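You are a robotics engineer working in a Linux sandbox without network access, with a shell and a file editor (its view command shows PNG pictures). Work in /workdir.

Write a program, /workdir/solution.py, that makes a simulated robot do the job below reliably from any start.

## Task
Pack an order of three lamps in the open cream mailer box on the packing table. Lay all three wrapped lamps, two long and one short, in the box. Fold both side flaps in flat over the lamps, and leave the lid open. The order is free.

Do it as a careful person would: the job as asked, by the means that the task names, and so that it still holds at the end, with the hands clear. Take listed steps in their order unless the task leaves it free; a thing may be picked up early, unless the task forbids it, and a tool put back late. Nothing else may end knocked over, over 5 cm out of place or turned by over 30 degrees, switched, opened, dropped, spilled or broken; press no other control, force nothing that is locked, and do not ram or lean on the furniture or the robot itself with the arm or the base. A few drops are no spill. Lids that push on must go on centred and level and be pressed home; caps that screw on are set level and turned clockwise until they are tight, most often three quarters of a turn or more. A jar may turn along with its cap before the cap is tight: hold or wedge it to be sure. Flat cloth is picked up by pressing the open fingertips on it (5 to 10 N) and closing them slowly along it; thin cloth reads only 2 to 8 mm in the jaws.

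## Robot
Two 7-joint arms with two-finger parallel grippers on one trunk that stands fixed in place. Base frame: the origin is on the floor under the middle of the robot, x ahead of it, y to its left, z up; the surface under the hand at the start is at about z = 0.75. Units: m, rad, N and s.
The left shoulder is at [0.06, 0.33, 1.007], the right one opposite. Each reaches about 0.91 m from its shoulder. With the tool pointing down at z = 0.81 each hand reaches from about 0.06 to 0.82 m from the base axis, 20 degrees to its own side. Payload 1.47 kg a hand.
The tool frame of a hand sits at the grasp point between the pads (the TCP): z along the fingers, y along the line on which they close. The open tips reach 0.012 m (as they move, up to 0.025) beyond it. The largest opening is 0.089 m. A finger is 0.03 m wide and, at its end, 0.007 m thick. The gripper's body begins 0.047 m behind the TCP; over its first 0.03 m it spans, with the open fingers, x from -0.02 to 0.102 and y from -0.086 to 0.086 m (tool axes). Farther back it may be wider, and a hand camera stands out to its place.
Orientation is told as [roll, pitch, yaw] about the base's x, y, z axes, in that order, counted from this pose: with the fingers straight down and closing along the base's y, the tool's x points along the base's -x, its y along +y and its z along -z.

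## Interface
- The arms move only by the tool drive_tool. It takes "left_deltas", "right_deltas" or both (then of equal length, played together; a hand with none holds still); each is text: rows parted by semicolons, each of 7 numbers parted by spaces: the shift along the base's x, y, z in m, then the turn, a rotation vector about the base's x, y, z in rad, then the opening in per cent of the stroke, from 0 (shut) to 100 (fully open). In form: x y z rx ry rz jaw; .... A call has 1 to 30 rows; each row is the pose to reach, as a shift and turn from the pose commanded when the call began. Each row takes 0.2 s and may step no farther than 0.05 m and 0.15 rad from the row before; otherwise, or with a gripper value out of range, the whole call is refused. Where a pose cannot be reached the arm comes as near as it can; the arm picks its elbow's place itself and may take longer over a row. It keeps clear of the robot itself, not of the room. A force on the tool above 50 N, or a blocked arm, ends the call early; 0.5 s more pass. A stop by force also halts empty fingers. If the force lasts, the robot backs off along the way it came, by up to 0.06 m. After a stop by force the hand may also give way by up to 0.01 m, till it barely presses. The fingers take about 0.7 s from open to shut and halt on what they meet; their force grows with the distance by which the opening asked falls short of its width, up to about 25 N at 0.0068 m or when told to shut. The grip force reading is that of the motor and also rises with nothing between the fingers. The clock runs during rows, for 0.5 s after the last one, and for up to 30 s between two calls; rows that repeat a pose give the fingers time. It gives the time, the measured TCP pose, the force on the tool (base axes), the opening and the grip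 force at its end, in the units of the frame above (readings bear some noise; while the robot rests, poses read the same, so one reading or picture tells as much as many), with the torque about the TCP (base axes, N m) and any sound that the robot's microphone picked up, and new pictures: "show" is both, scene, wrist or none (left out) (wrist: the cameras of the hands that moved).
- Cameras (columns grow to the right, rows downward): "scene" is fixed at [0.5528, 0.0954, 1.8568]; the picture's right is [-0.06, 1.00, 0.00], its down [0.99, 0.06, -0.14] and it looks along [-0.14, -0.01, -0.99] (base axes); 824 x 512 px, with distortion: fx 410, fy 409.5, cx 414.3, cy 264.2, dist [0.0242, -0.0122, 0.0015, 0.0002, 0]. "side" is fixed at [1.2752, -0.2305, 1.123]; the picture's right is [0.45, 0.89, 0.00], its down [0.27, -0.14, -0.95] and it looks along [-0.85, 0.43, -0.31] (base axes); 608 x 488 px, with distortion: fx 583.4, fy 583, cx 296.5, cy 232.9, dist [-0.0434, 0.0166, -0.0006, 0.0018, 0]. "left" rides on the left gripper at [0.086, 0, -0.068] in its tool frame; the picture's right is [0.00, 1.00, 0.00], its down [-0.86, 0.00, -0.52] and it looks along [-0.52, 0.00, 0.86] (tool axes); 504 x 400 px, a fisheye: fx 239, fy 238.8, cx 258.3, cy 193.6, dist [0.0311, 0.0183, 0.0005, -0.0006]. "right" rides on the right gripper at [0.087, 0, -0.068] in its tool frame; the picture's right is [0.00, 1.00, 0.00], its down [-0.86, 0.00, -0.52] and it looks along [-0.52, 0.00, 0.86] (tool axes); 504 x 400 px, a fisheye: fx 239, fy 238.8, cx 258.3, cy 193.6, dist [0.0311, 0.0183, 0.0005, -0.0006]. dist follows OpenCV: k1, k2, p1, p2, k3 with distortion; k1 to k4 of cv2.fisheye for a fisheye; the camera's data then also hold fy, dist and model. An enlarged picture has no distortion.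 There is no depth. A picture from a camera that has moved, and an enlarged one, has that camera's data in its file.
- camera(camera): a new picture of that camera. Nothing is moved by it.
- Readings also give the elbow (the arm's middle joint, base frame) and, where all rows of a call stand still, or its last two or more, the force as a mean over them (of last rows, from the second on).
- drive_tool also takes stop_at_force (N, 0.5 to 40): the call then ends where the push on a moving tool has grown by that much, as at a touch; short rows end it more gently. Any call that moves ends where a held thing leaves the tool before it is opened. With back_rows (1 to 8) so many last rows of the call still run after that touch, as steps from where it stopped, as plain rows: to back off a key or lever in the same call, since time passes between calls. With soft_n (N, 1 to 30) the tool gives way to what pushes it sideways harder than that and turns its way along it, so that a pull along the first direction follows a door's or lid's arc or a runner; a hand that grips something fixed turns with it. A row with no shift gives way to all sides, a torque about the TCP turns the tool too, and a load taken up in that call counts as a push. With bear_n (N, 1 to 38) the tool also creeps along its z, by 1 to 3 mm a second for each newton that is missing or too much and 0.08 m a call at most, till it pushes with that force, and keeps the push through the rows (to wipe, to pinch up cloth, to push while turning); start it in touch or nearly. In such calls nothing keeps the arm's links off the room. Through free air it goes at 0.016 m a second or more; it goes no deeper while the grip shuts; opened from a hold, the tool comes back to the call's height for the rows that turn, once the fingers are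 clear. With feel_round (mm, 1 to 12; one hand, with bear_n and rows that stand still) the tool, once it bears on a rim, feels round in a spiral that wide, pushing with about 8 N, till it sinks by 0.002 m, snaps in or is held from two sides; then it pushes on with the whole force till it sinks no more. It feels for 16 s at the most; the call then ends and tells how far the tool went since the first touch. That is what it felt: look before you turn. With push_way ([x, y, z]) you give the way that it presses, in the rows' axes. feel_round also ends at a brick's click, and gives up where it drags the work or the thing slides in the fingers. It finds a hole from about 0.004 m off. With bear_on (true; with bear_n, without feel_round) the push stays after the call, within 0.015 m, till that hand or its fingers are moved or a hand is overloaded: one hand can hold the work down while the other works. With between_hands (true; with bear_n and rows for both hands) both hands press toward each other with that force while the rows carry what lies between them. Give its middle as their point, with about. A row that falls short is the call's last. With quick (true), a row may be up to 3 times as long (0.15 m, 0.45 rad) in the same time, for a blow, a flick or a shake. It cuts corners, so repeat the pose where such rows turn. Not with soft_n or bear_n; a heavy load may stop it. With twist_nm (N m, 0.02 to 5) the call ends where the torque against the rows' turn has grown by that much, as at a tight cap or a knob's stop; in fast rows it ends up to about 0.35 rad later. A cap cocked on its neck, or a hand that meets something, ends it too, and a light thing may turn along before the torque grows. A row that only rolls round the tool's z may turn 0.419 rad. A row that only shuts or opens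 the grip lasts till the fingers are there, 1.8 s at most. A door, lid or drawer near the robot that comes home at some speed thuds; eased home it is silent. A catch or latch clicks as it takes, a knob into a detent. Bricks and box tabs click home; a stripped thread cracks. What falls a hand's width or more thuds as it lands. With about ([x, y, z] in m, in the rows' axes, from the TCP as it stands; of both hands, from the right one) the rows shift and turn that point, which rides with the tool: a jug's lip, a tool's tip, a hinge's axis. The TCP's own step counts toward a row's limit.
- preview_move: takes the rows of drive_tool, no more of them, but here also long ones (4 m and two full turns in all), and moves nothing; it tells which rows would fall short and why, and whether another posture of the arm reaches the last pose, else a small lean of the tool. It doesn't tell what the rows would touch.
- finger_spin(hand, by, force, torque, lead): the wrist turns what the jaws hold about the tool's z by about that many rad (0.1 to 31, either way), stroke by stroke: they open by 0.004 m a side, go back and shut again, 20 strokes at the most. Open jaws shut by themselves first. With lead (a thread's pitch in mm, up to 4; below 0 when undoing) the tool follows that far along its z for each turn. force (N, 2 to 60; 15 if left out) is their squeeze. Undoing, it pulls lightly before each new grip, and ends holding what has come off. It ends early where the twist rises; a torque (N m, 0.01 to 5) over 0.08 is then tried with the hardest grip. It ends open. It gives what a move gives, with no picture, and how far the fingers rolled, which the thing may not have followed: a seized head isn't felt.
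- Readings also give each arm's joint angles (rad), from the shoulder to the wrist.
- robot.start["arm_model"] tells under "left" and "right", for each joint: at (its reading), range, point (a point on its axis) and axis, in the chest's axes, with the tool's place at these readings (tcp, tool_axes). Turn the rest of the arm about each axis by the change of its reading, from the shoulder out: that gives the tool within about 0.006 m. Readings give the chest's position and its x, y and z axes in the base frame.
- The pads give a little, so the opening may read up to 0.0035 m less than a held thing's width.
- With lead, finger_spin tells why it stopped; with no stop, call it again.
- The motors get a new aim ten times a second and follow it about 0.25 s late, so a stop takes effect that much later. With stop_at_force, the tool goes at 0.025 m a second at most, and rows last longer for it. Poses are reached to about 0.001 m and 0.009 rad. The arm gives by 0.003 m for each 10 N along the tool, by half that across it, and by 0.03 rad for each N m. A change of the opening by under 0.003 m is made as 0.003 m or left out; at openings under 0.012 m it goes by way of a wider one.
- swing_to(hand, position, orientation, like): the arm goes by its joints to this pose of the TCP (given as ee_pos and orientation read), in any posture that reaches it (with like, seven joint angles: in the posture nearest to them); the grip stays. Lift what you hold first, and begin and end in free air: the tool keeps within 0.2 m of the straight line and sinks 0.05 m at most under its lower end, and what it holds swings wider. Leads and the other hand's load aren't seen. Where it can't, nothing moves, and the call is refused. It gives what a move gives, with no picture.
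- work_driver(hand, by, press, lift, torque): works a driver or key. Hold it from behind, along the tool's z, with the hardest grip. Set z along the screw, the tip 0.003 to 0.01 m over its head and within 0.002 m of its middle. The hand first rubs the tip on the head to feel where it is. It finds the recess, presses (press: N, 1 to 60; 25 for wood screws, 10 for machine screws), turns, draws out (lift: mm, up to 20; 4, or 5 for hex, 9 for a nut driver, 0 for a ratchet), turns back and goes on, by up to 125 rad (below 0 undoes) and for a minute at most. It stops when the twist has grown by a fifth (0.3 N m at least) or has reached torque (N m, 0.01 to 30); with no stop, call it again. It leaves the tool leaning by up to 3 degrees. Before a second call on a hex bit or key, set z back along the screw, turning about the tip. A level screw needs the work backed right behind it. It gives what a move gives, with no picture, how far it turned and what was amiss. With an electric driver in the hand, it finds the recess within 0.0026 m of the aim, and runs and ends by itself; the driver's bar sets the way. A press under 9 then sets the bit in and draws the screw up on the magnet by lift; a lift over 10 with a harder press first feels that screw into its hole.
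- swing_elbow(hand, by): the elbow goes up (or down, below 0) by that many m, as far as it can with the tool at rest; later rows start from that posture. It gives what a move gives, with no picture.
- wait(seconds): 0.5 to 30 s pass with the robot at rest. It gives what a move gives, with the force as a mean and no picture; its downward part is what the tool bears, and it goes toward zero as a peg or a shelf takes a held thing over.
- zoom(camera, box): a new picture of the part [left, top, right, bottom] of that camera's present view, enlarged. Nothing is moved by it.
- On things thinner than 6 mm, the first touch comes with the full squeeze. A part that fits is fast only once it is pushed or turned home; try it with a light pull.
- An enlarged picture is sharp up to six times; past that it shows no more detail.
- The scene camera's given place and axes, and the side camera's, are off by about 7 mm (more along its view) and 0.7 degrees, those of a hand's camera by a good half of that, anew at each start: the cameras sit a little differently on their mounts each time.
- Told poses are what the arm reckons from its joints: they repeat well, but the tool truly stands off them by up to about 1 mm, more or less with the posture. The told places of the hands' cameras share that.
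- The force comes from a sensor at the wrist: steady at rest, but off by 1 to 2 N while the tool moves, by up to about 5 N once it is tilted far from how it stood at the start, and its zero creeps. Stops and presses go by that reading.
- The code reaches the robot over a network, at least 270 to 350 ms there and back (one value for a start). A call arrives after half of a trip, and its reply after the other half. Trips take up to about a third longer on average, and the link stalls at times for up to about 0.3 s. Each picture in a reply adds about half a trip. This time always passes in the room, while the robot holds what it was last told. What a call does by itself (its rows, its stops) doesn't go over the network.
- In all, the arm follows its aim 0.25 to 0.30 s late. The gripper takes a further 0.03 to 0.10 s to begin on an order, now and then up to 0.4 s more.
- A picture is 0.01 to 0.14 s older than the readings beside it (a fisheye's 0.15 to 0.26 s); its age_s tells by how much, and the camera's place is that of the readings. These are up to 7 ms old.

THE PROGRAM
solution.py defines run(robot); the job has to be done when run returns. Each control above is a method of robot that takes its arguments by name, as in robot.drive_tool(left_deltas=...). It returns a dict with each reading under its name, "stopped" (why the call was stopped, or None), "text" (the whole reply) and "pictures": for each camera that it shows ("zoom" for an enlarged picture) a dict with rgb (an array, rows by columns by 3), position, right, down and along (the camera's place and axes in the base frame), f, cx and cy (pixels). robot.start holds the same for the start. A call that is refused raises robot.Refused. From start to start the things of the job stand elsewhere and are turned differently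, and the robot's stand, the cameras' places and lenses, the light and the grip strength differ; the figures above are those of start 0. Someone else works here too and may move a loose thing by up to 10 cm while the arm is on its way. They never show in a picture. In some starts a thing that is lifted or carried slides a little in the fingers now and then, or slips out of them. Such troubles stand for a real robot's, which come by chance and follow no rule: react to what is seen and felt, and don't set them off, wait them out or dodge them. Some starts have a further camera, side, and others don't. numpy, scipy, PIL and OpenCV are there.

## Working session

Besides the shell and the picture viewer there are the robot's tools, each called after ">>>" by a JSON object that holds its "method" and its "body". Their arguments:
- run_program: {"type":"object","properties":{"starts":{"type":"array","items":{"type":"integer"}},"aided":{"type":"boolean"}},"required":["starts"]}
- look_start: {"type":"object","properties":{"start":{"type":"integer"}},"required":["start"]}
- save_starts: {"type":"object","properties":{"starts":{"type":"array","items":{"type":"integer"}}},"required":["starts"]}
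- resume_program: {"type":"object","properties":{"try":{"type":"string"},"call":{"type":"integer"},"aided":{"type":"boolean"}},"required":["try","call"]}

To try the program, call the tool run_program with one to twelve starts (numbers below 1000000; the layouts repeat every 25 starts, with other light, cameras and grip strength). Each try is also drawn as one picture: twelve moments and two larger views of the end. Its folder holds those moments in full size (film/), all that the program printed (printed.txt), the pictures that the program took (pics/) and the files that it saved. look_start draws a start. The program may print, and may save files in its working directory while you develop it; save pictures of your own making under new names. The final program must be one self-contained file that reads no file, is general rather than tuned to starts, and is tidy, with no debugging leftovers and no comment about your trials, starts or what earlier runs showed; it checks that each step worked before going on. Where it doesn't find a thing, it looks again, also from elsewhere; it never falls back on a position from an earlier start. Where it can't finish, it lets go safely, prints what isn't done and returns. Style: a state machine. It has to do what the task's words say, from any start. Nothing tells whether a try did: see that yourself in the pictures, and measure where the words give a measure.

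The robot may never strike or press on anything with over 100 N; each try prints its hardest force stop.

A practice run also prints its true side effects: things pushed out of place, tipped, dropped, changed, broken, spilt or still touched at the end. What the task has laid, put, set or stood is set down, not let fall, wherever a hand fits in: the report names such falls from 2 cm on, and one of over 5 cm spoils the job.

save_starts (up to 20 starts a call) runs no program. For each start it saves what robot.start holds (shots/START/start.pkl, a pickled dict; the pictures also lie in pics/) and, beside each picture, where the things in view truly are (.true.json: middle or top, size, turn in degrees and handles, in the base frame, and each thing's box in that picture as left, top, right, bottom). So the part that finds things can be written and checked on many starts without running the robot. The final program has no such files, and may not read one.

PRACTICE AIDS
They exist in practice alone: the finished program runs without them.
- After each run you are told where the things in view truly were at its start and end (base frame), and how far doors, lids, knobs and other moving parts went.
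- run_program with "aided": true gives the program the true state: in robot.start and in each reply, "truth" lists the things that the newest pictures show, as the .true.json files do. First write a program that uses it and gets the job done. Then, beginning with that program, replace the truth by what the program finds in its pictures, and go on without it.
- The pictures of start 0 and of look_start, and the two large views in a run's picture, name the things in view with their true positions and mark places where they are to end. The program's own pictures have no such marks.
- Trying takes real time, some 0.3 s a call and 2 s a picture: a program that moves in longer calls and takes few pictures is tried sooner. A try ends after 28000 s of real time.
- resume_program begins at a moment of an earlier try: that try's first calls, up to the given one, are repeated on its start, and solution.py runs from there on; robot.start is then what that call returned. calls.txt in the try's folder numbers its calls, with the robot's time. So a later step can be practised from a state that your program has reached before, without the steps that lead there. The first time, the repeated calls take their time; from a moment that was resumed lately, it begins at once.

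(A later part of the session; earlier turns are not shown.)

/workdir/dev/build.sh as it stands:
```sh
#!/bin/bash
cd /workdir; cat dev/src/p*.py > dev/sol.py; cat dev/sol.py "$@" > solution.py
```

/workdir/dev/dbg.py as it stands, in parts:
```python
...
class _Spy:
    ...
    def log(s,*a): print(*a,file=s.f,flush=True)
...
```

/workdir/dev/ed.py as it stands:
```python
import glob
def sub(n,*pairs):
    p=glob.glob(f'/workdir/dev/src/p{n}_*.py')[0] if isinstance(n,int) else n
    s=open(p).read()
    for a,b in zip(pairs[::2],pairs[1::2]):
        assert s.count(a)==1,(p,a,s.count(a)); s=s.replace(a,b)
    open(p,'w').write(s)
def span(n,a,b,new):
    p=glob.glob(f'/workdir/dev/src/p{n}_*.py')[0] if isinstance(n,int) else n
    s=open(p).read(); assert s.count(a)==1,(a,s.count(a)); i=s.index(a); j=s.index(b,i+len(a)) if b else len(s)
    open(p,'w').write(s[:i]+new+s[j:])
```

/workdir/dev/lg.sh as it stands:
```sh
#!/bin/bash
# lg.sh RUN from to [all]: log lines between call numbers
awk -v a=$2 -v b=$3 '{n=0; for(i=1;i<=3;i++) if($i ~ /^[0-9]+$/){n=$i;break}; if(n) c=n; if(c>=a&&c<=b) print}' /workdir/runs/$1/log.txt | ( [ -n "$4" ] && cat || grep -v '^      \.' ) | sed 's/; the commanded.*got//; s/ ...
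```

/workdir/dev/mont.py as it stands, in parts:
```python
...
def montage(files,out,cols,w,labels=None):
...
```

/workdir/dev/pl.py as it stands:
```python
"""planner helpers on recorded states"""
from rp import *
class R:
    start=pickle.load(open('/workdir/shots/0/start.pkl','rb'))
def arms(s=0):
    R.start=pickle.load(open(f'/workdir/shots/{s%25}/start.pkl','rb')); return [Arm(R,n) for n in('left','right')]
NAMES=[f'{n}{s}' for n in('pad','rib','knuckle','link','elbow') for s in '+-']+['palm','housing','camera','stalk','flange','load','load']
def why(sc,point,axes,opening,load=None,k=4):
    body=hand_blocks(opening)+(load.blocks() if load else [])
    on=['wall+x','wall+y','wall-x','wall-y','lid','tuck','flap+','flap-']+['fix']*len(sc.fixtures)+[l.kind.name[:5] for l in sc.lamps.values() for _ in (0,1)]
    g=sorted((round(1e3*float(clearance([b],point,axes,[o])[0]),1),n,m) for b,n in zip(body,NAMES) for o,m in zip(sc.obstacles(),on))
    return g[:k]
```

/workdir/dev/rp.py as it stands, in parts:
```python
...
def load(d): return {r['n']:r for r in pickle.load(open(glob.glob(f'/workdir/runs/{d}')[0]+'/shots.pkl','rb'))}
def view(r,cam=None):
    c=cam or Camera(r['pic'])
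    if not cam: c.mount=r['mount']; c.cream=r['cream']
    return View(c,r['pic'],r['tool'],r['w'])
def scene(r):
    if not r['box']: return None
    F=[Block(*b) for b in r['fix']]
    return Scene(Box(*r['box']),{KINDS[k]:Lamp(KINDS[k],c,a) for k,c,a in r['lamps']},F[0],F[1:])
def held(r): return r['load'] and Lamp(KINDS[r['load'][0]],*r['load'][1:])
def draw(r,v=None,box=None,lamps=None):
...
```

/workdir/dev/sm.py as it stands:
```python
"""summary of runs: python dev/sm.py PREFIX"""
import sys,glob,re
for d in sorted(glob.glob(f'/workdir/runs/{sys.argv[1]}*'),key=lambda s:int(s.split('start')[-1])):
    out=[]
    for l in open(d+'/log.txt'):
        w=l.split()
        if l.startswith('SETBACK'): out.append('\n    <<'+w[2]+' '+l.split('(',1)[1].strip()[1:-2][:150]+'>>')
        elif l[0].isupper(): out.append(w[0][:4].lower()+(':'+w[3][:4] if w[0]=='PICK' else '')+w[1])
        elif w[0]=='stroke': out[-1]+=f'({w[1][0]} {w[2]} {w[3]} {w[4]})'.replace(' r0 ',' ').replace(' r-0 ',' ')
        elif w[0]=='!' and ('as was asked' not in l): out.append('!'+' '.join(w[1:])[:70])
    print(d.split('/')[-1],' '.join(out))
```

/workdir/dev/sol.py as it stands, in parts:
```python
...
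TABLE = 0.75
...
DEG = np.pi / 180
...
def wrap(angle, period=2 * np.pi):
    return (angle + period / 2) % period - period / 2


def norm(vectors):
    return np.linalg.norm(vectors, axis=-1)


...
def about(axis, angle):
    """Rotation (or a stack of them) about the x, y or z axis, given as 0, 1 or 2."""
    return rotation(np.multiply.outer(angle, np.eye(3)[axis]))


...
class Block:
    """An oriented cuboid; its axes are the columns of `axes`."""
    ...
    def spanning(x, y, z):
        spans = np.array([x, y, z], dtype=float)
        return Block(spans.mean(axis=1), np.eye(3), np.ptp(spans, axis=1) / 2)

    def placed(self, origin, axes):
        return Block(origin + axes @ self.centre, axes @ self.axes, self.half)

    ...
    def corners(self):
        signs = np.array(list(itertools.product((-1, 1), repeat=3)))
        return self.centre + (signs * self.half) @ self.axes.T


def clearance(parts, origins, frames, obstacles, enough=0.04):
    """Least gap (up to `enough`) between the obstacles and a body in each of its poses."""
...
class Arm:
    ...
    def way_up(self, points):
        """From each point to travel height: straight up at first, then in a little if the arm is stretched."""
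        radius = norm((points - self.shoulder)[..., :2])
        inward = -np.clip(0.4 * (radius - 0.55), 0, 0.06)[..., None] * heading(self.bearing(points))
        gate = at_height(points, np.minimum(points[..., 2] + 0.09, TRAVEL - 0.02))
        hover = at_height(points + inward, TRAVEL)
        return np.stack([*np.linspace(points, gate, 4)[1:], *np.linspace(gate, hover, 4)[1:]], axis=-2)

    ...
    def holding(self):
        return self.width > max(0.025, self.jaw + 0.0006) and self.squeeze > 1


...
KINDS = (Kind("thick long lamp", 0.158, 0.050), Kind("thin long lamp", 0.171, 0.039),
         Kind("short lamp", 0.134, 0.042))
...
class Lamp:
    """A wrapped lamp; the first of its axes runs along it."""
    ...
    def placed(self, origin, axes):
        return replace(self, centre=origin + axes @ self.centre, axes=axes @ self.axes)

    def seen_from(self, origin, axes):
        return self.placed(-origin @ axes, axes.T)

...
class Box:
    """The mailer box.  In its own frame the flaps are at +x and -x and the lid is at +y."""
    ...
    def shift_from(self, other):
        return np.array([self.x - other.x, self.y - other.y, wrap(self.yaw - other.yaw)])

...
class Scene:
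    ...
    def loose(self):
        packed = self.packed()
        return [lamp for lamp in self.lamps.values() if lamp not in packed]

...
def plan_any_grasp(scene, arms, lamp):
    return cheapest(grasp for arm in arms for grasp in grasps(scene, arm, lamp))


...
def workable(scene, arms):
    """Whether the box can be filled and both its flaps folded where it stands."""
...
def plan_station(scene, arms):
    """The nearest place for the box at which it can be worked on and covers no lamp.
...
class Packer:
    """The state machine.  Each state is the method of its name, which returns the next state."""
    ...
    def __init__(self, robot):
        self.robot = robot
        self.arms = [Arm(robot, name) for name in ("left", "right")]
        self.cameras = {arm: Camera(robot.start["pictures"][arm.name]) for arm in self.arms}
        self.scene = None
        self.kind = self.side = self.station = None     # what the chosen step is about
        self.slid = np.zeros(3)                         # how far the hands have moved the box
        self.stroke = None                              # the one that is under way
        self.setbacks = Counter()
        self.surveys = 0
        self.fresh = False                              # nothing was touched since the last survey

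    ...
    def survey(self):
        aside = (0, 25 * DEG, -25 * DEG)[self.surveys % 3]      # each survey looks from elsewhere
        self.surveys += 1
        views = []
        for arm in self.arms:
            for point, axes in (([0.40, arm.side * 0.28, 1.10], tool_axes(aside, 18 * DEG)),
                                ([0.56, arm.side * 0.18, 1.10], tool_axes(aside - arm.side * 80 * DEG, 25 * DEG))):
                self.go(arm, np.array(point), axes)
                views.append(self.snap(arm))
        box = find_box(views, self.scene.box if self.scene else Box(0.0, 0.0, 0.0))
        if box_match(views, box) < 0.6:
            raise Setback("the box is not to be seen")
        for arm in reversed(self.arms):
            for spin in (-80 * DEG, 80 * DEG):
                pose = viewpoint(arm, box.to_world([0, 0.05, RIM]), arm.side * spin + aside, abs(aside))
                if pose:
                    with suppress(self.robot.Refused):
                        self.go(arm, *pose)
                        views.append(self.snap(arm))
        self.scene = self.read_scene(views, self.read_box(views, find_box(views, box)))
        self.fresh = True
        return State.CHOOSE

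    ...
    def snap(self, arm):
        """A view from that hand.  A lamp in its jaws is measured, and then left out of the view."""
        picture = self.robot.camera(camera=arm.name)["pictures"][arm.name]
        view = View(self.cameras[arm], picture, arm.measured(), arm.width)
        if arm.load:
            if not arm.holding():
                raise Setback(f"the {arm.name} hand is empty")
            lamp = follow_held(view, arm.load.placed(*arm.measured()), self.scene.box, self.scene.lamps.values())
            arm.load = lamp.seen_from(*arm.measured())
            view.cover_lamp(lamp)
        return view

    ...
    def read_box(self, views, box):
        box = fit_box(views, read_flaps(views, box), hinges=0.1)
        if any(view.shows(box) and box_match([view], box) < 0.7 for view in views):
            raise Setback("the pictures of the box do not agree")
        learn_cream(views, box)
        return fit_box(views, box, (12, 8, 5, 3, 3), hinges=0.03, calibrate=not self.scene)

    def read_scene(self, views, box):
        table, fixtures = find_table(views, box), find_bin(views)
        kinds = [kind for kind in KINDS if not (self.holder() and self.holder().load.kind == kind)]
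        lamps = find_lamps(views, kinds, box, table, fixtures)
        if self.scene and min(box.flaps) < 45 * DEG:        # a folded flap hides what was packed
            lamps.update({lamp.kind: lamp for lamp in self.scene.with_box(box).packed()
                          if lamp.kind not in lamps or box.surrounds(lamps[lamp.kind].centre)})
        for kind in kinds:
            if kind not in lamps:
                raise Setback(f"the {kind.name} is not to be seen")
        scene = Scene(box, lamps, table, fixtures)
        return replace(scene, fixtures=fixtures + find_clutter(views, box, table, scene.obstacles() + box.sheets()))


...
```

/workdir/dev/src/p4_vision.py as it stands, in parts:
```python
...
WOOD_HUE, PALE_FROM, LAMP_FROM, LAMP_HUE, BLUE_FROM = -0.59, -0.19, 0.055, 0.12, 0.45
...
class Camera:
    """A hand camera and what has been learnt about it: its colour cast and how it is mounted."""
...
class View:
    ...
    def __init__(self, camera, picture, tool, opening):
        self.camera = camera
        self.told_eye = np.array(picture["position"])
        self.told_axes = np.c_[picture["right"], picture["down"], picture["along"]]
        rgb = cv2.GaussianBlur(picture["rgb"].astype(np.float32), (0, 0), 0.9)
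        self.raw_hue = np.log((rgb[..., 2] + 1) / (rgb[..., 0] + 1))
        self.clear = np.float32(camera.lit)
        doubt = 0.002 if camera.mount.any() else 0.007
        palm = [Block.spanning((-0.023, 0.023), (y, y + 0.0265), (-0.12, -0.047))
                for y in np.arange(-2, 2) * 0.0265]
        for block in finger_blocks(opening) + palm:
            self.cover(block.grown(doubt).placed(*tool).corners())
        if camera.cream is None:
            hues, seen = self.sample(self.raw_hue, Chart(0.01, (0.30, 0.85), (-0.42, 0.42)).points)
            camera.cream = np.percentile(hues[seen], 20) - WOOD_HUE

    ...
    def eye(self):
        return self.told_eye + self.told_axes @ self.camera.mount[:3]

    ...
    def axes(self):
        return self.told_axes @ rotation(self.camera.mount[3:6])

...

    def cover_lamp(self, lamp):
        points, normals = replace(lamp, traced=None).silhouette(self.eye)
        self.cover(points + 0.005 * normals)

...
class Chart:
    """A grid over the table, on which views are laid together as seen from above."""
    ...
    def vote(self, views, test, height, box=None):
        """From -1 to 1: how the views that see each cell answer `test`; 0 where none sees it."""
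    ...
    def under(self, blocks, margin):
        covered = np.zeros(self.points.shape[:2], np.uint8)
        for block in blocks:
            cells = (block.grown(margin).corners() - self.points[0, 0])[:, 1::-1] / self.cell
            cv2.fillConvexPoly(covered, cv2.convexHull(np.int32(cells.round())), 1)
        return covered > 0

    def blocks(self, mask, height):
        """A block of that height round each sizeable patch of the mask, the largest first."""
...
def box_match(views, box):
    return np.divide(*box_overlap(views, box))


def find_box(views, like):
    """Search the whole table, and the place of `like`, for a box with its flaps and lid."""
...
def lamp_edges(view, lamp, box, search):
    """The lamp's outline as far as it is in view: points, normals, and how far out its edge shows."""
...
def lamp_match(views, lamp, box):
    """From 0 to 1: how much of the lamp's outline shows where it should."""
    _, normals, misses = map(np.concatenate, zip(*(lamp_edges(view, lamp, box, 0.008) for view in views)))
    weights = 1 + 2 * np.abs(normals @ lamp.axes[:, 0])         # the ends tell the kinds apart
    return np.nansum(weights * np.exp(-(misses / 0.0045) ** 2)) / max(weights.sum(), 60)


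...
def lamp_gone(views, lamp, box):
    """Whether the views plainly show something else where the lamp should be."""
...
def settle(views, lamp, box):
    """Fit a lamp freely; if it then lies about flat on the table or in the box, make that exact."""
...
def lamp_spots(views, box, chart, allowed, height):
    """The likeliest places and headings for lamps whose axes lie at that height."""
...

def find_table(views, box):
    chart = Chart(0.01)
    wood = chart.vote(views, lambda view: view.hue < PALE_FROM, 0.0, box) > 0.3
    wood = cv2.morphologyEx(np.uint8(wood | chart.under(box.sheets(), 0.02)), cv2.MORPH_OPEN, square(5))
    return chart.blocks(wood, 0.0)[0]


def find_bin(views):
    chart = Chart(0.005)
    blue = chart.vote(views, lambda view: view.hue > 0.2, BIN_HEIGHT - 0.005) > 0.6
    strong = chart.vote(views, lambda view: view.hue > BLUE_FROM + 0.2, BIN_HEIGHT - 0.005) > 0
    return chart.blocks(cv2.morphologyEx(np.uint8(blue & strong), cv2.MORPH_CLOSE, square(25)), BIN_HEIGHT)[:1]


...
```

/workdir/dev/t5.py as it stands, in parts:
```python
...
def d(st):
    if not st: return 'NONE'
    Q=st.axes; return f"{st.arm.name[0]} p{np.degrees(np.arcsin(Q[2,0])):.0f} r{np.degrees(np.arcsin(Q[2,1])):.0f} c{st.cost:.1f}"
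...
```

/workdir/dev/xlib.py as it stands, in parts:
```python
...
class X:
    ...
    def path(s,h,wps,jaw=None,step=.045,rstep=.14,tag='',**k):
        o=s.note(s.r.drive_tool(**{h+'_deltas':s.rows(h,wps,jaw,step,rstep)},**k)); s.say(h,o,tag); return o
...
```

View /workdir/dev/m.png

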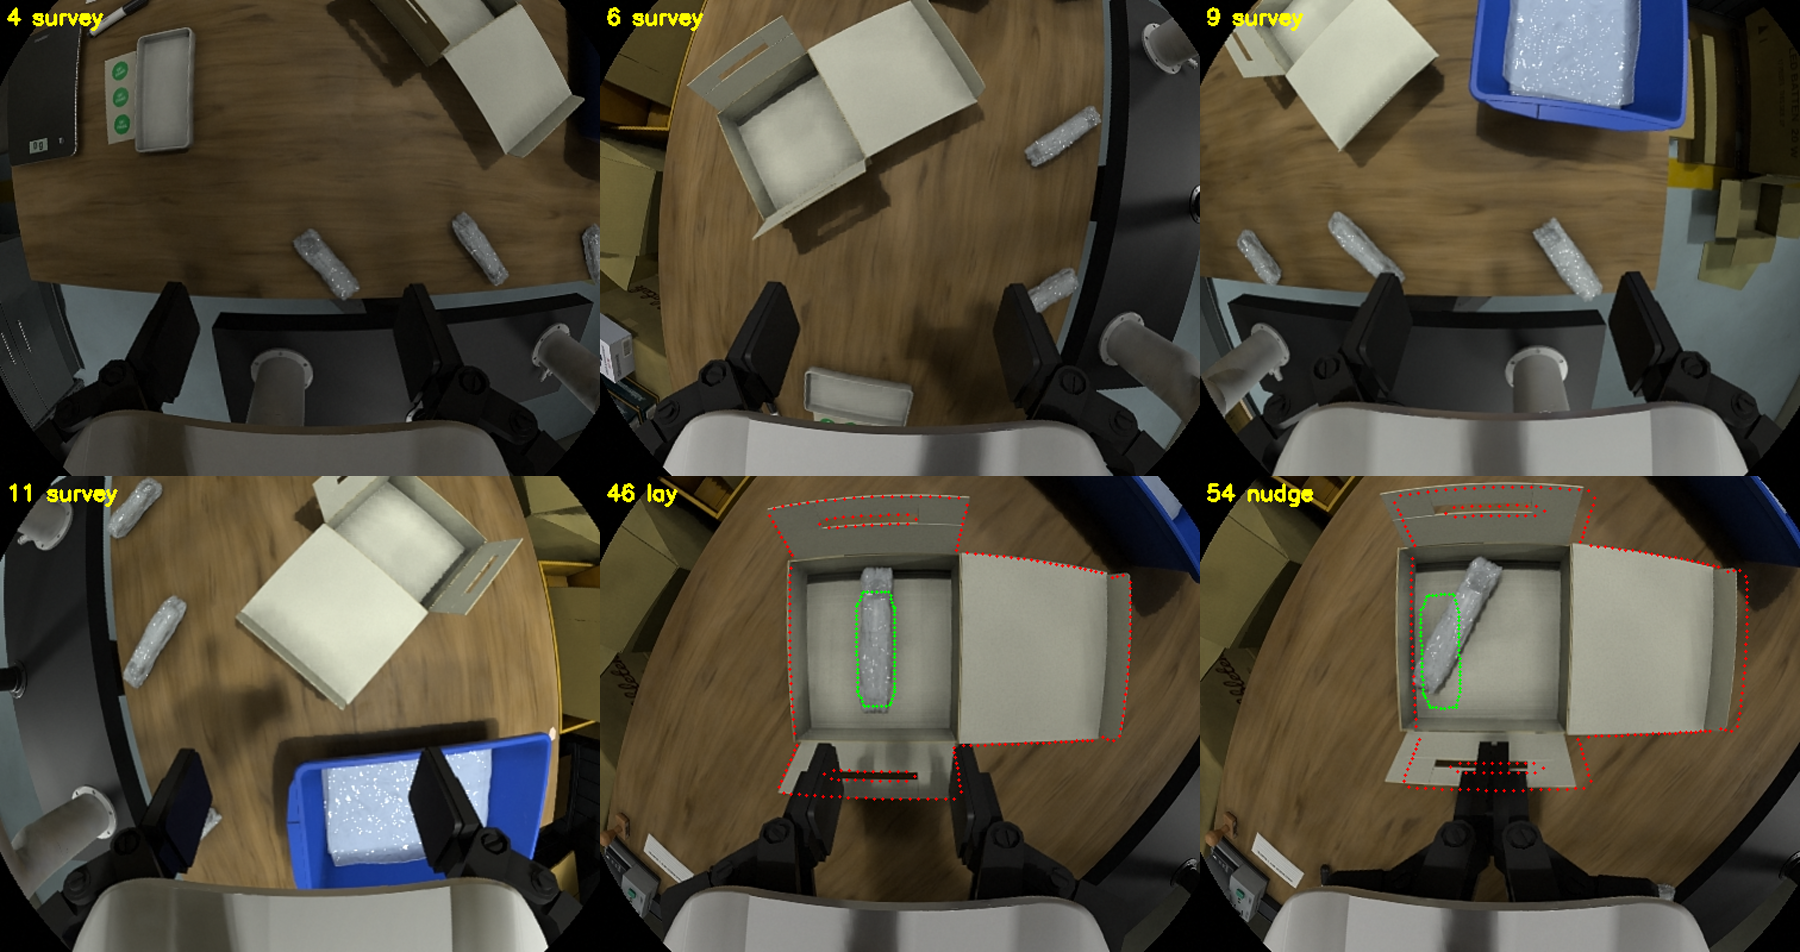

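```bash
cd /workdir && cat > dev/sv.py <<'E'
"""survey regression: python dev/sv.py RUN:idx,idx ...  (idx = survey number from 1; RUN may be a glob)"""
from pl import *
from multiprocessing import Pool
cv2.setNumThreads(1)
def truth(recs):
    L={};T={}
    for r in recs:
        for t in r['truth']:
            if 'lamp' in t['name']:
                k=min(KINDS,key=lambda k:abs(k.length-max(t['size']))); L[k]=Lamp(k,np.array(t['centre']),about(2,(t['yaw']+90)*DEG))
            elif 'top' not in t: T[t['name']]=t
    try:
        a,b=(np.array(T[f'mailer box {s} flap']['pivot']) for s in('right','left')); tb=Box(*((a+b)/2)[:2],np.arctan2(*(a-b)[1::-1]))
    except KeyError: tb=None
    return tb,L
def setup(run,i):
    S=load(run); recs=[r for r in S.values() if r['survey']==i and r['state']=='survey']
    p=Packer.__new__(Packer); p.scene=scene(recs[0]); p.arms=arms(int(run.split('start')[1])); cams={}; vs=[]
    for r in recs:
        if r['arm'] not in cams:
            c=cams[r['arm']]=Camera(r['pic'])
            if p.scene: c.mount=r['mount']; c.cream=r['cream']
        v=view(r,cams[r['arm']]); vs.append(v)
        if r['load']: p.arms[r['arm']=='right'].load=held(r); v.cover_lamp(held(r).placed(*r['tool']))
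    return p,recs,vs
def one(a):
    run,i=a; t=time.time()
    try: p,recs,vs=setup(run,i)
    except IndexError: return None
    tb,TL=truth(recs); out=f'{run}:{i} '
    try:
        b=find_box(vs[:4],p.scene.box if p.scene else Box(0.,0.,0.)); b=p.read_box(vs,find_box(vs,b)); out+=f'box{(b.shift_from(tb)*[1e3,1e3,57]).round().astype(int)} m{box_match(vs,b):.2f} '
        sc=p.read_scene(vs,b)
        for k,l in sc.lamps.items():
            e=np.r_[(l.centre-TL[k].centre)@l.axes*1e3,wrap(l.yaw-TL[k].yaw,np.pi)/DEG].round().astype(int) if k in TL else np.array([999])
            out+=f"{k.name[:5]}{e if abs(e).max()>4 else ''}:{lamp_match(vs,l,b):.2f} "
        out+=f'fix{len(sc.fixtures)} '
    except Setback as e: out+='SETBACK '+str(e)
    return out+f' {time.time()-t:.0f}s'
if __name__=='__main__':
    jobs=[(d.split('/')[-1],int(i)) for a in sys.argv[1:] for d in sorted(glob.glob('/workdir/runs/'+a.split(':')[0]),key=lambda s:int(s.split('start')[-1])) for i in a.split(':')[1].split(',')]
    with Pool(2) as P:
        for o in P.imap(one,jobs):
            if o: print(o,flush=True)
E
export OMP_NUM_THREADS=1 OPENBLAS_NUM_THREADS=1; python - <<'E'
import sys; sys.path.insert(0,'/workdir/dev')
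from sv import *
for run,i in (('016_start14',1),('016_start13',1),('016_start12',1)):
    p,recs,vs=setup(run,i); tb,TL=truth(recs)
    b=p.read_box(vs,find_box(vs,tb)); table,fx=find_table(vs,b),find_bin(vs)
    print(run,b.shift_from(tb)*[1e3,1e3,57],[c.mount*([1e3]*3+[57]*3+[1]) for c in (vs[0].camera,vs[2].camera)],'table',table.corners().min(0)*100,table.corners().max(0)*100)
    chart=Chart(0.005); allowed = chart.under([table], 0) & ~chart.under(fx, 0)
    print(' truth',[(k.name[:5],l.centre[:2]*1e3,round(lamp_match(vs,l,b),2),lamp_gone(vs,l,b)) for k,l in TL.items()])
    for spot in lamp_spots(vs,b,chart,allowed,.021):
        print('  ',spot[0][:2]*1e3,[(l.centre*1e3,float(round(lamp_match(vs,l,b),2)),bool(lamp_gone(vs,l,b))) for l in (settle(vs,Lamp(k,*spot),b) for k in KINDS)])
E
```

```text
016_start14 [-1.1 -0.7  0.1] [array([ 5.6,  1.3, -1.4,  0.1, -0.2, -0.1,  0.2]), array([ 0.2,  3.2, -0.2, -0.3, -0.3,  0.2,  0.2])] table [ 23.5 -68.5  75. ] [121.5  71.5  75. ]
 truth [('thin ', array([323., -30.]), np.float64(0.85), np.False_), ('thick', array([ 301., -376.]), np.float64(0.67), np.False_), ('short', array([304., 244.]), np.float64(0.64), np.False_)]
   [330. -20.] [(array([323.9, -26.3, 771. ]), 0.51, False), (array([323.3, -31. , 771. ]), 0.87, False), (array([335.9, -18.3, 771. ]), 0.75, False)]
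   [ 235. -630.] [(array([ 276.8, -596.2,  771. ]), 0.15, False), (array([ 275.4, -604. ,  771. ]), 0.14, False), (array([ 296.6, -599.1,  771. ]), 0.12, False)]
   [ 305. -375.] [(array([ 302.5, -375.3,  771. ]), 0.69, False), (array([ 294.5, -374.8,  771. ]), 0.49, False), (array([ 311.6, -364.9,  771. ]), 0.52, False)]
   [ 340. -565.] [(array([ 353.3, -567. ,  771. ]), 0.43, False), (array([ 346.8, -562.1,  771. ]), 0.46, False), (array([ 366.5, -553.1,  787.5]), 0.41, False)]
   [235. 335.] [(array([220.4, 340.7, 771. ]), 0.33, False), (array([224.9, 324. , 771. ]), 0.37, False), (array([224.1, 324.1, 771. ]), 0.34, False)]
016_start13 [-630.8 -353.6  -78.7] [array([-0. , -0.9, -2.3,  0. ,  0. , -0. ,  0.1]), array([ 0.3,  0.5,  1.5, -0. , -0. ,  0.1,  0. ])] table [  7.5 -68.5  75. ] [121.5  71.5  75. ]
 truth [('thin ', array([589., -79.]), np.float64(0.0), np.True_), ('thick', array([ 405., -155.]), np.float64(0.0), np.True_), ('short', array([433., 348.]), np.float64(0.0), np.True_)]
   [  95. -570.] [(array([  89., -564.,  771.]), 0.36, False), (array([  93. , -570.6,  771. ]), 0.38, False), (array([  96.5, -550.4,  771. ]), 0.38, False)]
   [1135. -395.] [(array([1202.6, -421.6,  771. ]), 0.28, False), (array([1165.8, -431.9,  771. ]), 0.26, True), (array([1155.7, -403.8,  771. ]), 0.46, True)]
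   [ 145. -655.] [(array([ 128.7, -680.3,  771. ]), 0.12, False), (array([ 134.8, -679.5,  771. ]), 0.13, False), (array([ 126.8, -674.9,  771. ]), 0.15, False)]
   [ 255. -330.] [(array([ 251.7, -339.7,  771. ]), 0.31, False), (array([ 255.4, -318.8,  771. ]), 0.17, False), (array([ 254.9, -328.1,  771. ]), 0.23, False)]
   [ 895. -455.] [(array([ 904. , -409.3,  771. ]), 0.0, False), (array([ 895.3, -395.5,  771. ]), 0.0, False), (array([ 904. , -444.9,  771. ]), 0.0, False)]
016_start12 [-0.9 -1.4 -0.1] [array([-0.8,  1.3,  1.7, -0. ,  0.2, -0.2,  0.4]), array([ 1.2,  1.7, -5.7,  0.1, -0.4,  0.4,  0.3])] table [ 23.5 -45.5  75. ] [121.5  71.5  75. ]
 truth [('thin ', array([441.,  33.]), np.float64(0.76), np.False_), ('thick', array([ 349., -159.]), np.float64(0.67), np.False_), ('short', array([302., 274.]), np.float64(0.66), np.False_)]
   [ 350. -165.] [(array([ 348.5, -159.8,  771. ]), 0.67, False), (array([ 348.4, -163.2,  771. ]), 0.48, False), (array([ 354.9, -174.1,  771. ]), 0.38, False)]
   [300. 275.] [(array([305. , 284.8, 771. ]), 0.56, False), (array([305.4, 289.8, 771. ]), 0.55, False), (array([304.2, 273.7, 771. ]), 0.73, False)]
   [450.  30.] [(array([438.1,  32.4, 771. ]), 0.45, False), (array([440.8,  32.1, 771. ]), 0.77, False), (array([459.5,  32.5, 771. ]), 0.6, False)]
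   [1175. -430.] [(array([1133.4, -443. ,  786.1]), 0.37, False), (array([1137.6, -440.6,  782.6]), 0.31, False), (array([1169.4, -407.9,  771. ]), 0.28, False)]
   [235. 650.] [(array([225.9, 670.8, 782.4]), 0.31, False), (array([233.1, 673.1, 786.8]), 0.36, False), (array([230.1, 660.7, 783.3]), 0.3, False)]
```

```bash
cd /workdir && python - <<'E'
import sys; sys.path.insert(0,'/workdir/dev')
from sv import *
ims=[[],[],[]]
for run,i,j in (('016_start13',1,2),('016_start13',1,1),('016_start14',1,2),('016_start12',1,0)):
    p,recs,vs=setup(run,i); v=vs[j]; rgb=recs[j]['pic']['rgb']
    f=cv2.GaussianBlur(rgb.astype(np.float32),(0,0),.9)+1
    g=np.log(f[...,1]/np.sqrt(f[...,0]*f[...,2]))
    print(v.camera.cream)
    ims[0].append(rgb[...,::-1].copy())
    ims[1].append(cv2.applyColorMap(np.uint8(np.clip((v.hue+1)/1.5,0,1)*255),cv2.COLORMAP_TURBO))
    ims[2].append(cv2.applyColorMap(np.uint8(np.clip((g+.1)/.35,0,1)*255),cv2.COLORMAP_TURBO))
montage(sum(ims,[]),'/workdir/dev/m.png',4,430)
E
```

```text
-0.07749063
-0.062743545
-0.108603716
0.047896743
```

View /workdir/dev/m.png

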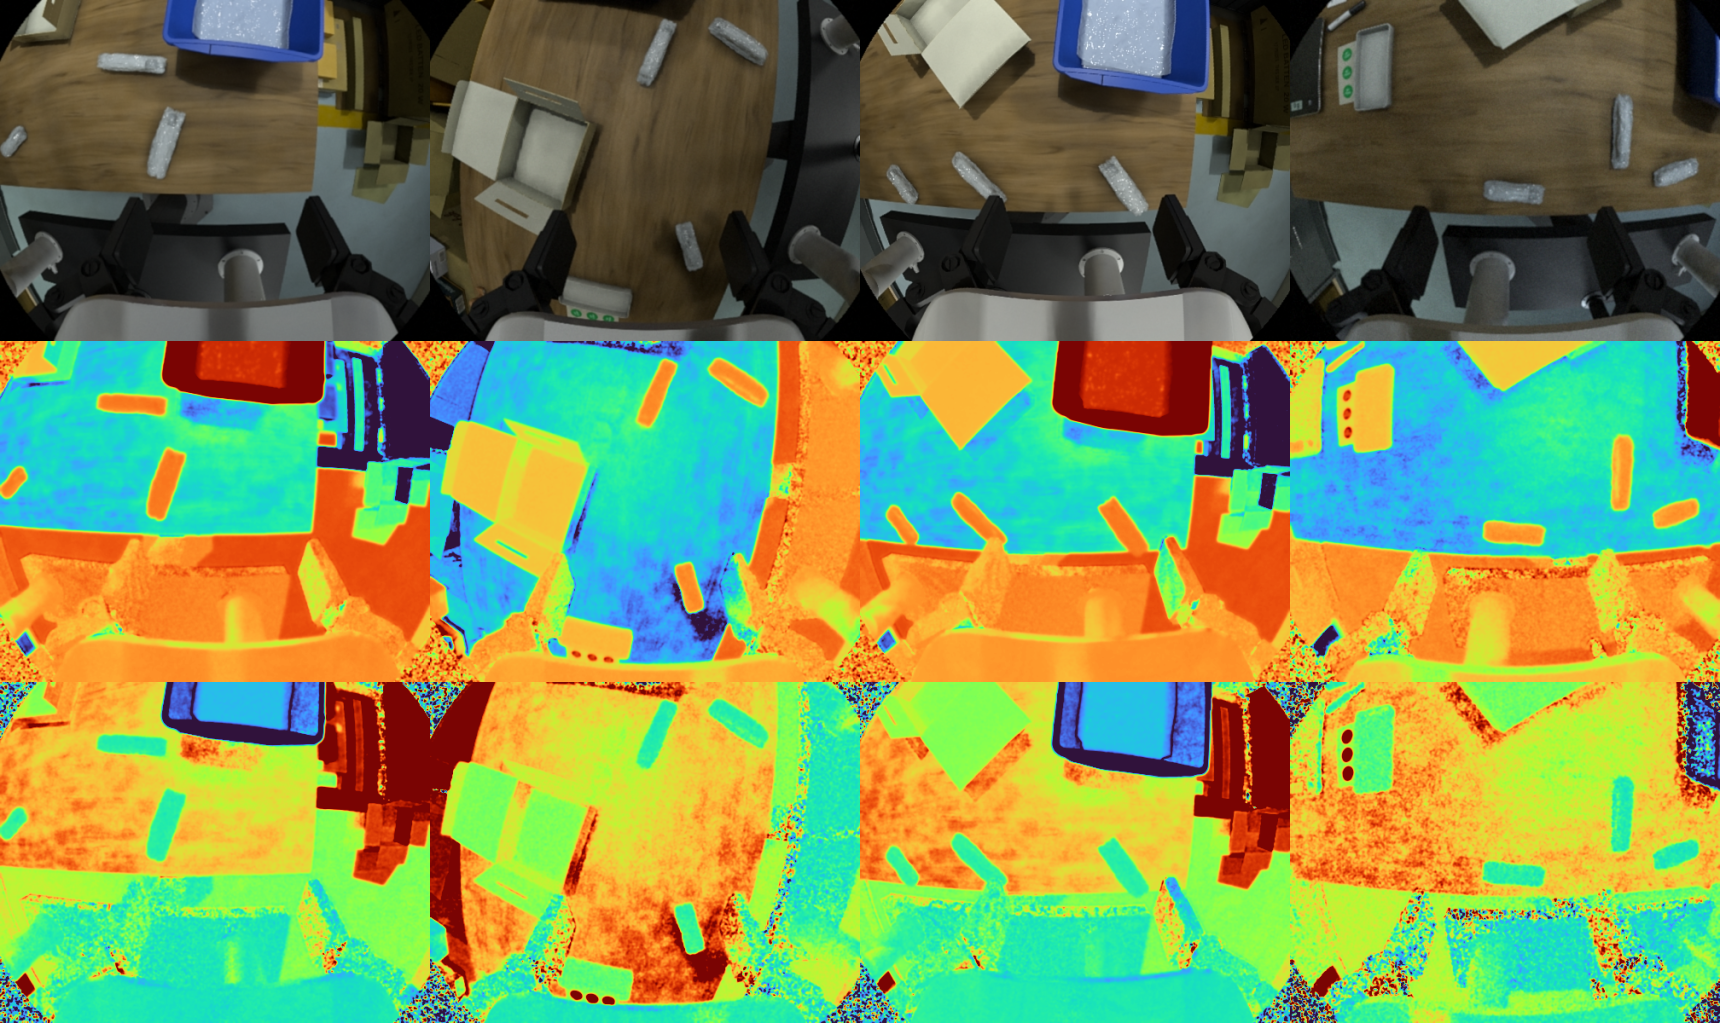

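```bash
cd /workdir && python - <<'E'
import sys; sys.path.insert(0,'dev')
from ed import *
span(4,'def find_table(','def find_bin','''def find_table(views):
    """The table top, by its near and right edges; the others lie out of reach."""
    def is_wood(view):
        brown = (view.hue < PALE_FROM) & (view.clear > 0)
        return brown & (view.green < np.percentile(view.green[brown], 30) + 0.05)       # cardboard is greener

    def edge(votes):
        return np.cumsum(votes).argmin() + 1

    chart = Chart(0.01)
    wood = chart.vote(views, is_wood, 0.0)
    near = edge(wood[:50, 35:-30].sum(axis=1))
    right = edge(wood[near:near + 25, :70].sum(axis=0))
    return Block.spanning(*np.transpose([chart.points[near, right], chart.points[-1, -1]]))


''')
sub(4,'''        self.raw_hue = np.log((rgb[..., 2] + 1) / (rgb[..., 0] + 1))
''','''        self.raw_hue = blue - red
        self.green = green - red - 0.34 * self.raw_hue      # the same for all shades of the wood
''','''        rgb = cv2.GaussianBlur(picture["rgb"].astype(np.float32), (0, 0), 0.9)
''','''        red, green, blue = cv2.split(np.log(cv2.GaussianBlur(np.float32(picture["rgb"]), (0, 0), 0.9) + 1))
''','''    def cover_lamp(''','''    def keep_to(self, table):
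        """Leave out the floor and the robot, which are as pale as the things on the table."""
        rays = self.camera.rays @ self.axes.T
        spots = self.eye + rays * (TABLE - self.eye[2]) / np.minimum(rays[..., 2:], -0.01)
        self.clear = self.clear * np.all((spots > table.centre - table.half)[..., :2], axis=-1)

    def cover_lamp(''')
sub(6,'''        box = find_box(views, self.scene.box if self.scene else Box(0.0, 0.0, 0.0))
''','''        if not self.scene:
            self.table = find_table(views)
            for view in views:
                view.keep_to(self.table)
        box = find_box(views, self.scene.box if self.scene else Box(0.0, 0.0, 0.0))
''','''        self.scene = None
''','''        self.table = self.scene = None
''','''        if arm.load:
            if not arm.holding():
''','''        if self.table:
            view.keep_to(self.table)
        if arm.load:
            if not arm.holding():
''','table, fixtures = find_table(views, box), find_bin(views)','table, fixtures = self.table, find_bin(views)')
sub('/workdir/dev/sv.py','''    return p,recs,vs
''','''    p.table=find_table(vs[:4])
    for v in vs: v.keep_to(p.table)
    return p,recs,vs
''',"out=f'{run}:{i} '","out=f'{run}:{i} T{((p.table.centre-p.table.half)[:2]*100).round().astype(int)} '")
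E
bash dev/build.sh dev/dbg.py; export OMP_NUM_THREADS=1 OPENBLAS_NUM_THREADS=1; python dev/sv.py '016*:1' 016_start13:2,3 016_start6:2,3,4,6,7 016_start1:2,3,4 2>&1 | cut -c1-200;  python dev/sm.py 016_start12 | head -5; python dev/sm.py 016_start1 | head -2
```

```text
016_start0:1 T[ 18 -49] box[0 1 0] m0.96 thick:0.83 thin :0.83 short:0.88 fix4  11s
016_start1:1 T[ 24 -49] box[-2 -1  0] m0.97 thick:0.85 thin :0.82 short:0.83 fix3  10s
016_start4:1 T[ 24 -54] box[-1  0  0] m0.98 thick:0.89 thin :0.91 short:0.86 fix3  14s
016_start6:1 T[ 19 -54] box[1 0 0] m0.96 thick:0.85 thin :0.90 short:0.86 fix4  12s
016_start7:1 T[ 24 -49] box[-1  0  0] m0.97 thick:0.85 thin :0.84 short:0.81 fix3  12s
016_start8:1 T[ 24 -44] box[-2  2  0] m0.96 thick:0.76 thin :0.84 short:0.78 fix4  13s
016_start9:1 T[ 24 -49] box[1 2 0] m0.97 thick:0.88 thin :0.74 short:0.76 fix3  11s
016_start11:1 T[ 29 -50] box[-2  2  0] m0.97 thick:0.84 thin :0.82 short:0.83 fix3  14s
016_start12:1 T[ 24 -44] box[-1 -1  0] m0.96 thick:0.68 thin :0.77 short:0.73 fix3  8s
016_start13:1 T[ 29 -50] box[-1  5  0] m0.95 thick[-100 -781  -42  -80]:0.81 thin :0.75 short:0.67 fix3  12s
016_start14:1 T[ 25 -54] box[-1 -1  0] m0.97 thick:0.78 thin :0.92 short:0.83 fix3  12s
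016_start15:1 T[ 24 -49] box[1 1 0] m0.96 thick:0.85 thin :0.89 short:0.87 fix3  12s
016_start13:2 T[ 29 -50] box[-2  2  0] m0.96 thick:0.83 thin :0.85 short[501 285  65  69]:0.89 fix2  9s
016_start13:3 T[ 29 -50] box[-2 -1  0] m0.94 thick:0.88 thin :0.88 short:0.72 fix3  8s
016_start6:2 T[ 19 -53] box[ 1  1 -1] m0.95 SETBACK the thin long lamp is not to be seen 13s
016_start6:3 T[ 19 -54] box[ 1  1 -1] m0.96 SETBACK the thin long lamp is not to be seen 13s
016_start6:4 T[ 19 -54] box[ 1  0 -1] m0.95 SETBACK the thin long lamp is not to be seen 15s
016_start6:6 T[ 19 -54] box[1 1 0] m0.93 SETBACK the thick long lamp is not to be seen 16s
016_start6:7 T[ 18 -54] box[ 2  0 -1] m0.91 SETBACK the thin long lamp is not to be seen 13s
016_start1:2 T[ 24 -49] box[-2  0  0] m0.96 thick:0.86 thin :0.87 short:0.81 fix4  12s
016_start1:3 T[ 24 -49] box[-2 -1  0] m0.96 thick:0.85 thin :0.86 short:0.83 fix3  14s
016_start1:4 T[ 24 -49] box[-2  0  0] m0.96 thick:0.84 thin :0.85 short:0.80 fix4  14s
016_start12 surv2 
    <<18 the thick long lamp is not to be seen>> surv18 slid36(l p9 r-22 c0.0) pick:thic48(l p20 c0.6) lay63(l p20 c0.0) nudg73(l p30 c2.9) pick:thin83(l p20 c1.1) lay97(l p20 r-6 c0.6) nudg107(l p20 r10 c2.0) pick:shor117(l p20 c2.3) lay132(l p20 c1.6) fold142(l p40 c1.4) slid154(l p9 r-24 c0.0) fold166(l p10 c0.6) surv178 nudg196 
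    <<196 there is no safe way to do this>> surv196 
    <<214 the thick long lamp is not to be seen>> surv214 nudg232 
    <<232 there is no safe way to do this>> surv232 
016_start1 surv2 slid20(l p19 r22 c0.2) pick:thic32(r p10 c1.5) lay48(r p10 r6 c0.6) nudg58(r p30 c2.5) slid68(l p9 r23 c0.1) pick:thin81(l p10 c3.6) lay95(l p10 r-6 c3.3) nudg105(r p20 c0.6) pick:shor116 
    <<118 there is no safe way to do this>> surv118 pick:shor138 
```

```bash
cd /workdir && bash dev/lg.sh 016_start1 66 69 | sed 's/f\[[^]]*\]//' | cut -c1-200; bash dev/lg.sh 016_start1 116 118 | sed 's/f\[[^]]*\]//' | cut -c1-200;  python - <<'E'
import sys; sys.path.insert(0,'/workdir/dev')
from sv import *
S=load('016_start1'); ns=[n for n in sorted(S) if n>=118][:2]
A=arms(1)
from t5 import d
for n in ns:
    sc=scene(S[n]); l=sc.lamps[KINDS[2]]; print(l.centre*1e3,l.yaw/DEG,[(b.centre*100,b.half*100) for b in sc.fixtures])
    print(d(plan_any_grasp(sc,A,l)))
    own = l.seen_from(l.centre, l.axes)
    for a in A: print(clearance(own.blocks(), a.way_up(l.centre), l.axes, sc.box.blocks() + sc.fixtures)*1e3)
    st=plan_station(sc,A); print(st[0].shift_from(sc.box)*[1e3,1e3,57],st[1],workable(sc,A))
sc=scene(S[70]); st=plan_station(sc,A); print(st[0].shift_from(sc.box)*[1e3,1e3,57],st[1],workable(sc,A),[d(plan_any_grasp(sc,A,l)) for l in sc.loose()])
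ims=[draw(S[118])]
for i in (1,2):
    p,recs,vs=setup('016_start13',i); tb,TL=truth(recs); b=p.read_box(vs,tb); sc=p.read_scene(vs,b)
    for k,l in sc.lamps.items():
        if norm(l.centre-TL[k].centre)>.05:
            j=np.argmax([len(lamp_edges(v,l,b,.005)[0]) for v in vs]); ims.append(draw(recs[j],vs[j],b,[l]))
montage(ims,'/workdir/dev/m.png',3,520)
E
```

```text
 look 68 r z0.250 m0.96 B(0.744,-0.038,74.5)  thick[ 10 -64 24 5] | box[-1.1 -0.6 0.2] true 111.8,110.0 thin [5 0 0 0] thick[-2 0 0 -1] short[ 5 -1 0 1]
SLIDE 68 t156 thick long lamp -1 slid [-81.8 -38.9 -10.9]
 look 116 r z0.250 m0.96 B(0.723,-0.019,74.3)  thick[ 11 -64 24 5] thin [ 0 67 24 -5] | box[-0.6 -1.5 -0.3] true 112.8,110.0 thin [-2 3 0 0] thick[-2 0 0 -1] short[ 6 -1 0 2]
PICK 116 t256 short lamp 1 slid [-104.7 -19. -11. ]
 look 118 r z0.250 m0.98 B(0.724,-0.018,74.6)  thick[ 11 -64 24 5] thin [ 0 67 24 -5] | box[ 0.1 -0.6 -0.1] true 112.8,110.0 thin [-1 3 0 1] thick[ 0 -1 0 -1] short[-1 0 0 1]
SETBACK pick 118 Setback('there is no safe way to do this')
SURVEY 118 t261 short lamp 1 slid [-104.7 -19. -11. ]
[473.  192.2 771. ] 157.1025594811706 [(array([ 69.8, -33.4,  81.8]), array([13.6, 20. ,  6.8])), (array([60. , 58. , 77.5]), array([ 7.5, 10.5,  2.5])), (array([ 34.5, -56.5,  77.5]), array([7. , 8. , 2.5])), (array([ 97.5, -40.5,  77.5]), array([5. , 4. , 2.5]))]
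l p10 r0 c0.9
[ 6.6  6.6 17.8 40.  40.  40. ]
[ 6.6  6.6 17.8 40.  40.  40. ]
[0. 0. 0.] [] True
[478.9 188.6 771. ] 155.61256668451523 [(array([ 69.8, -33.4,  81.8]), array([13.6, 20. ,  6.8])), (array([60. , 58. , 77.5]), array([ 7.5, 10.5,  2.5])), (array([ 34.5, -56.5,  77.5]), array([7. , 8. , 2.5])), (array([ 97.5, -40.5,  77.5]), array([5. , 4. , 2.5]))]
NONE
[ 2.9  6.  16.3 40.  40.  40. ]
[ 2.9  6.  16.3 40.  40.  40. ]
[  0. -20.   0.] [] TrueTraceback (most recent call last):
  File "<stdin>", line 12, in <module>
KeyError: 70
```

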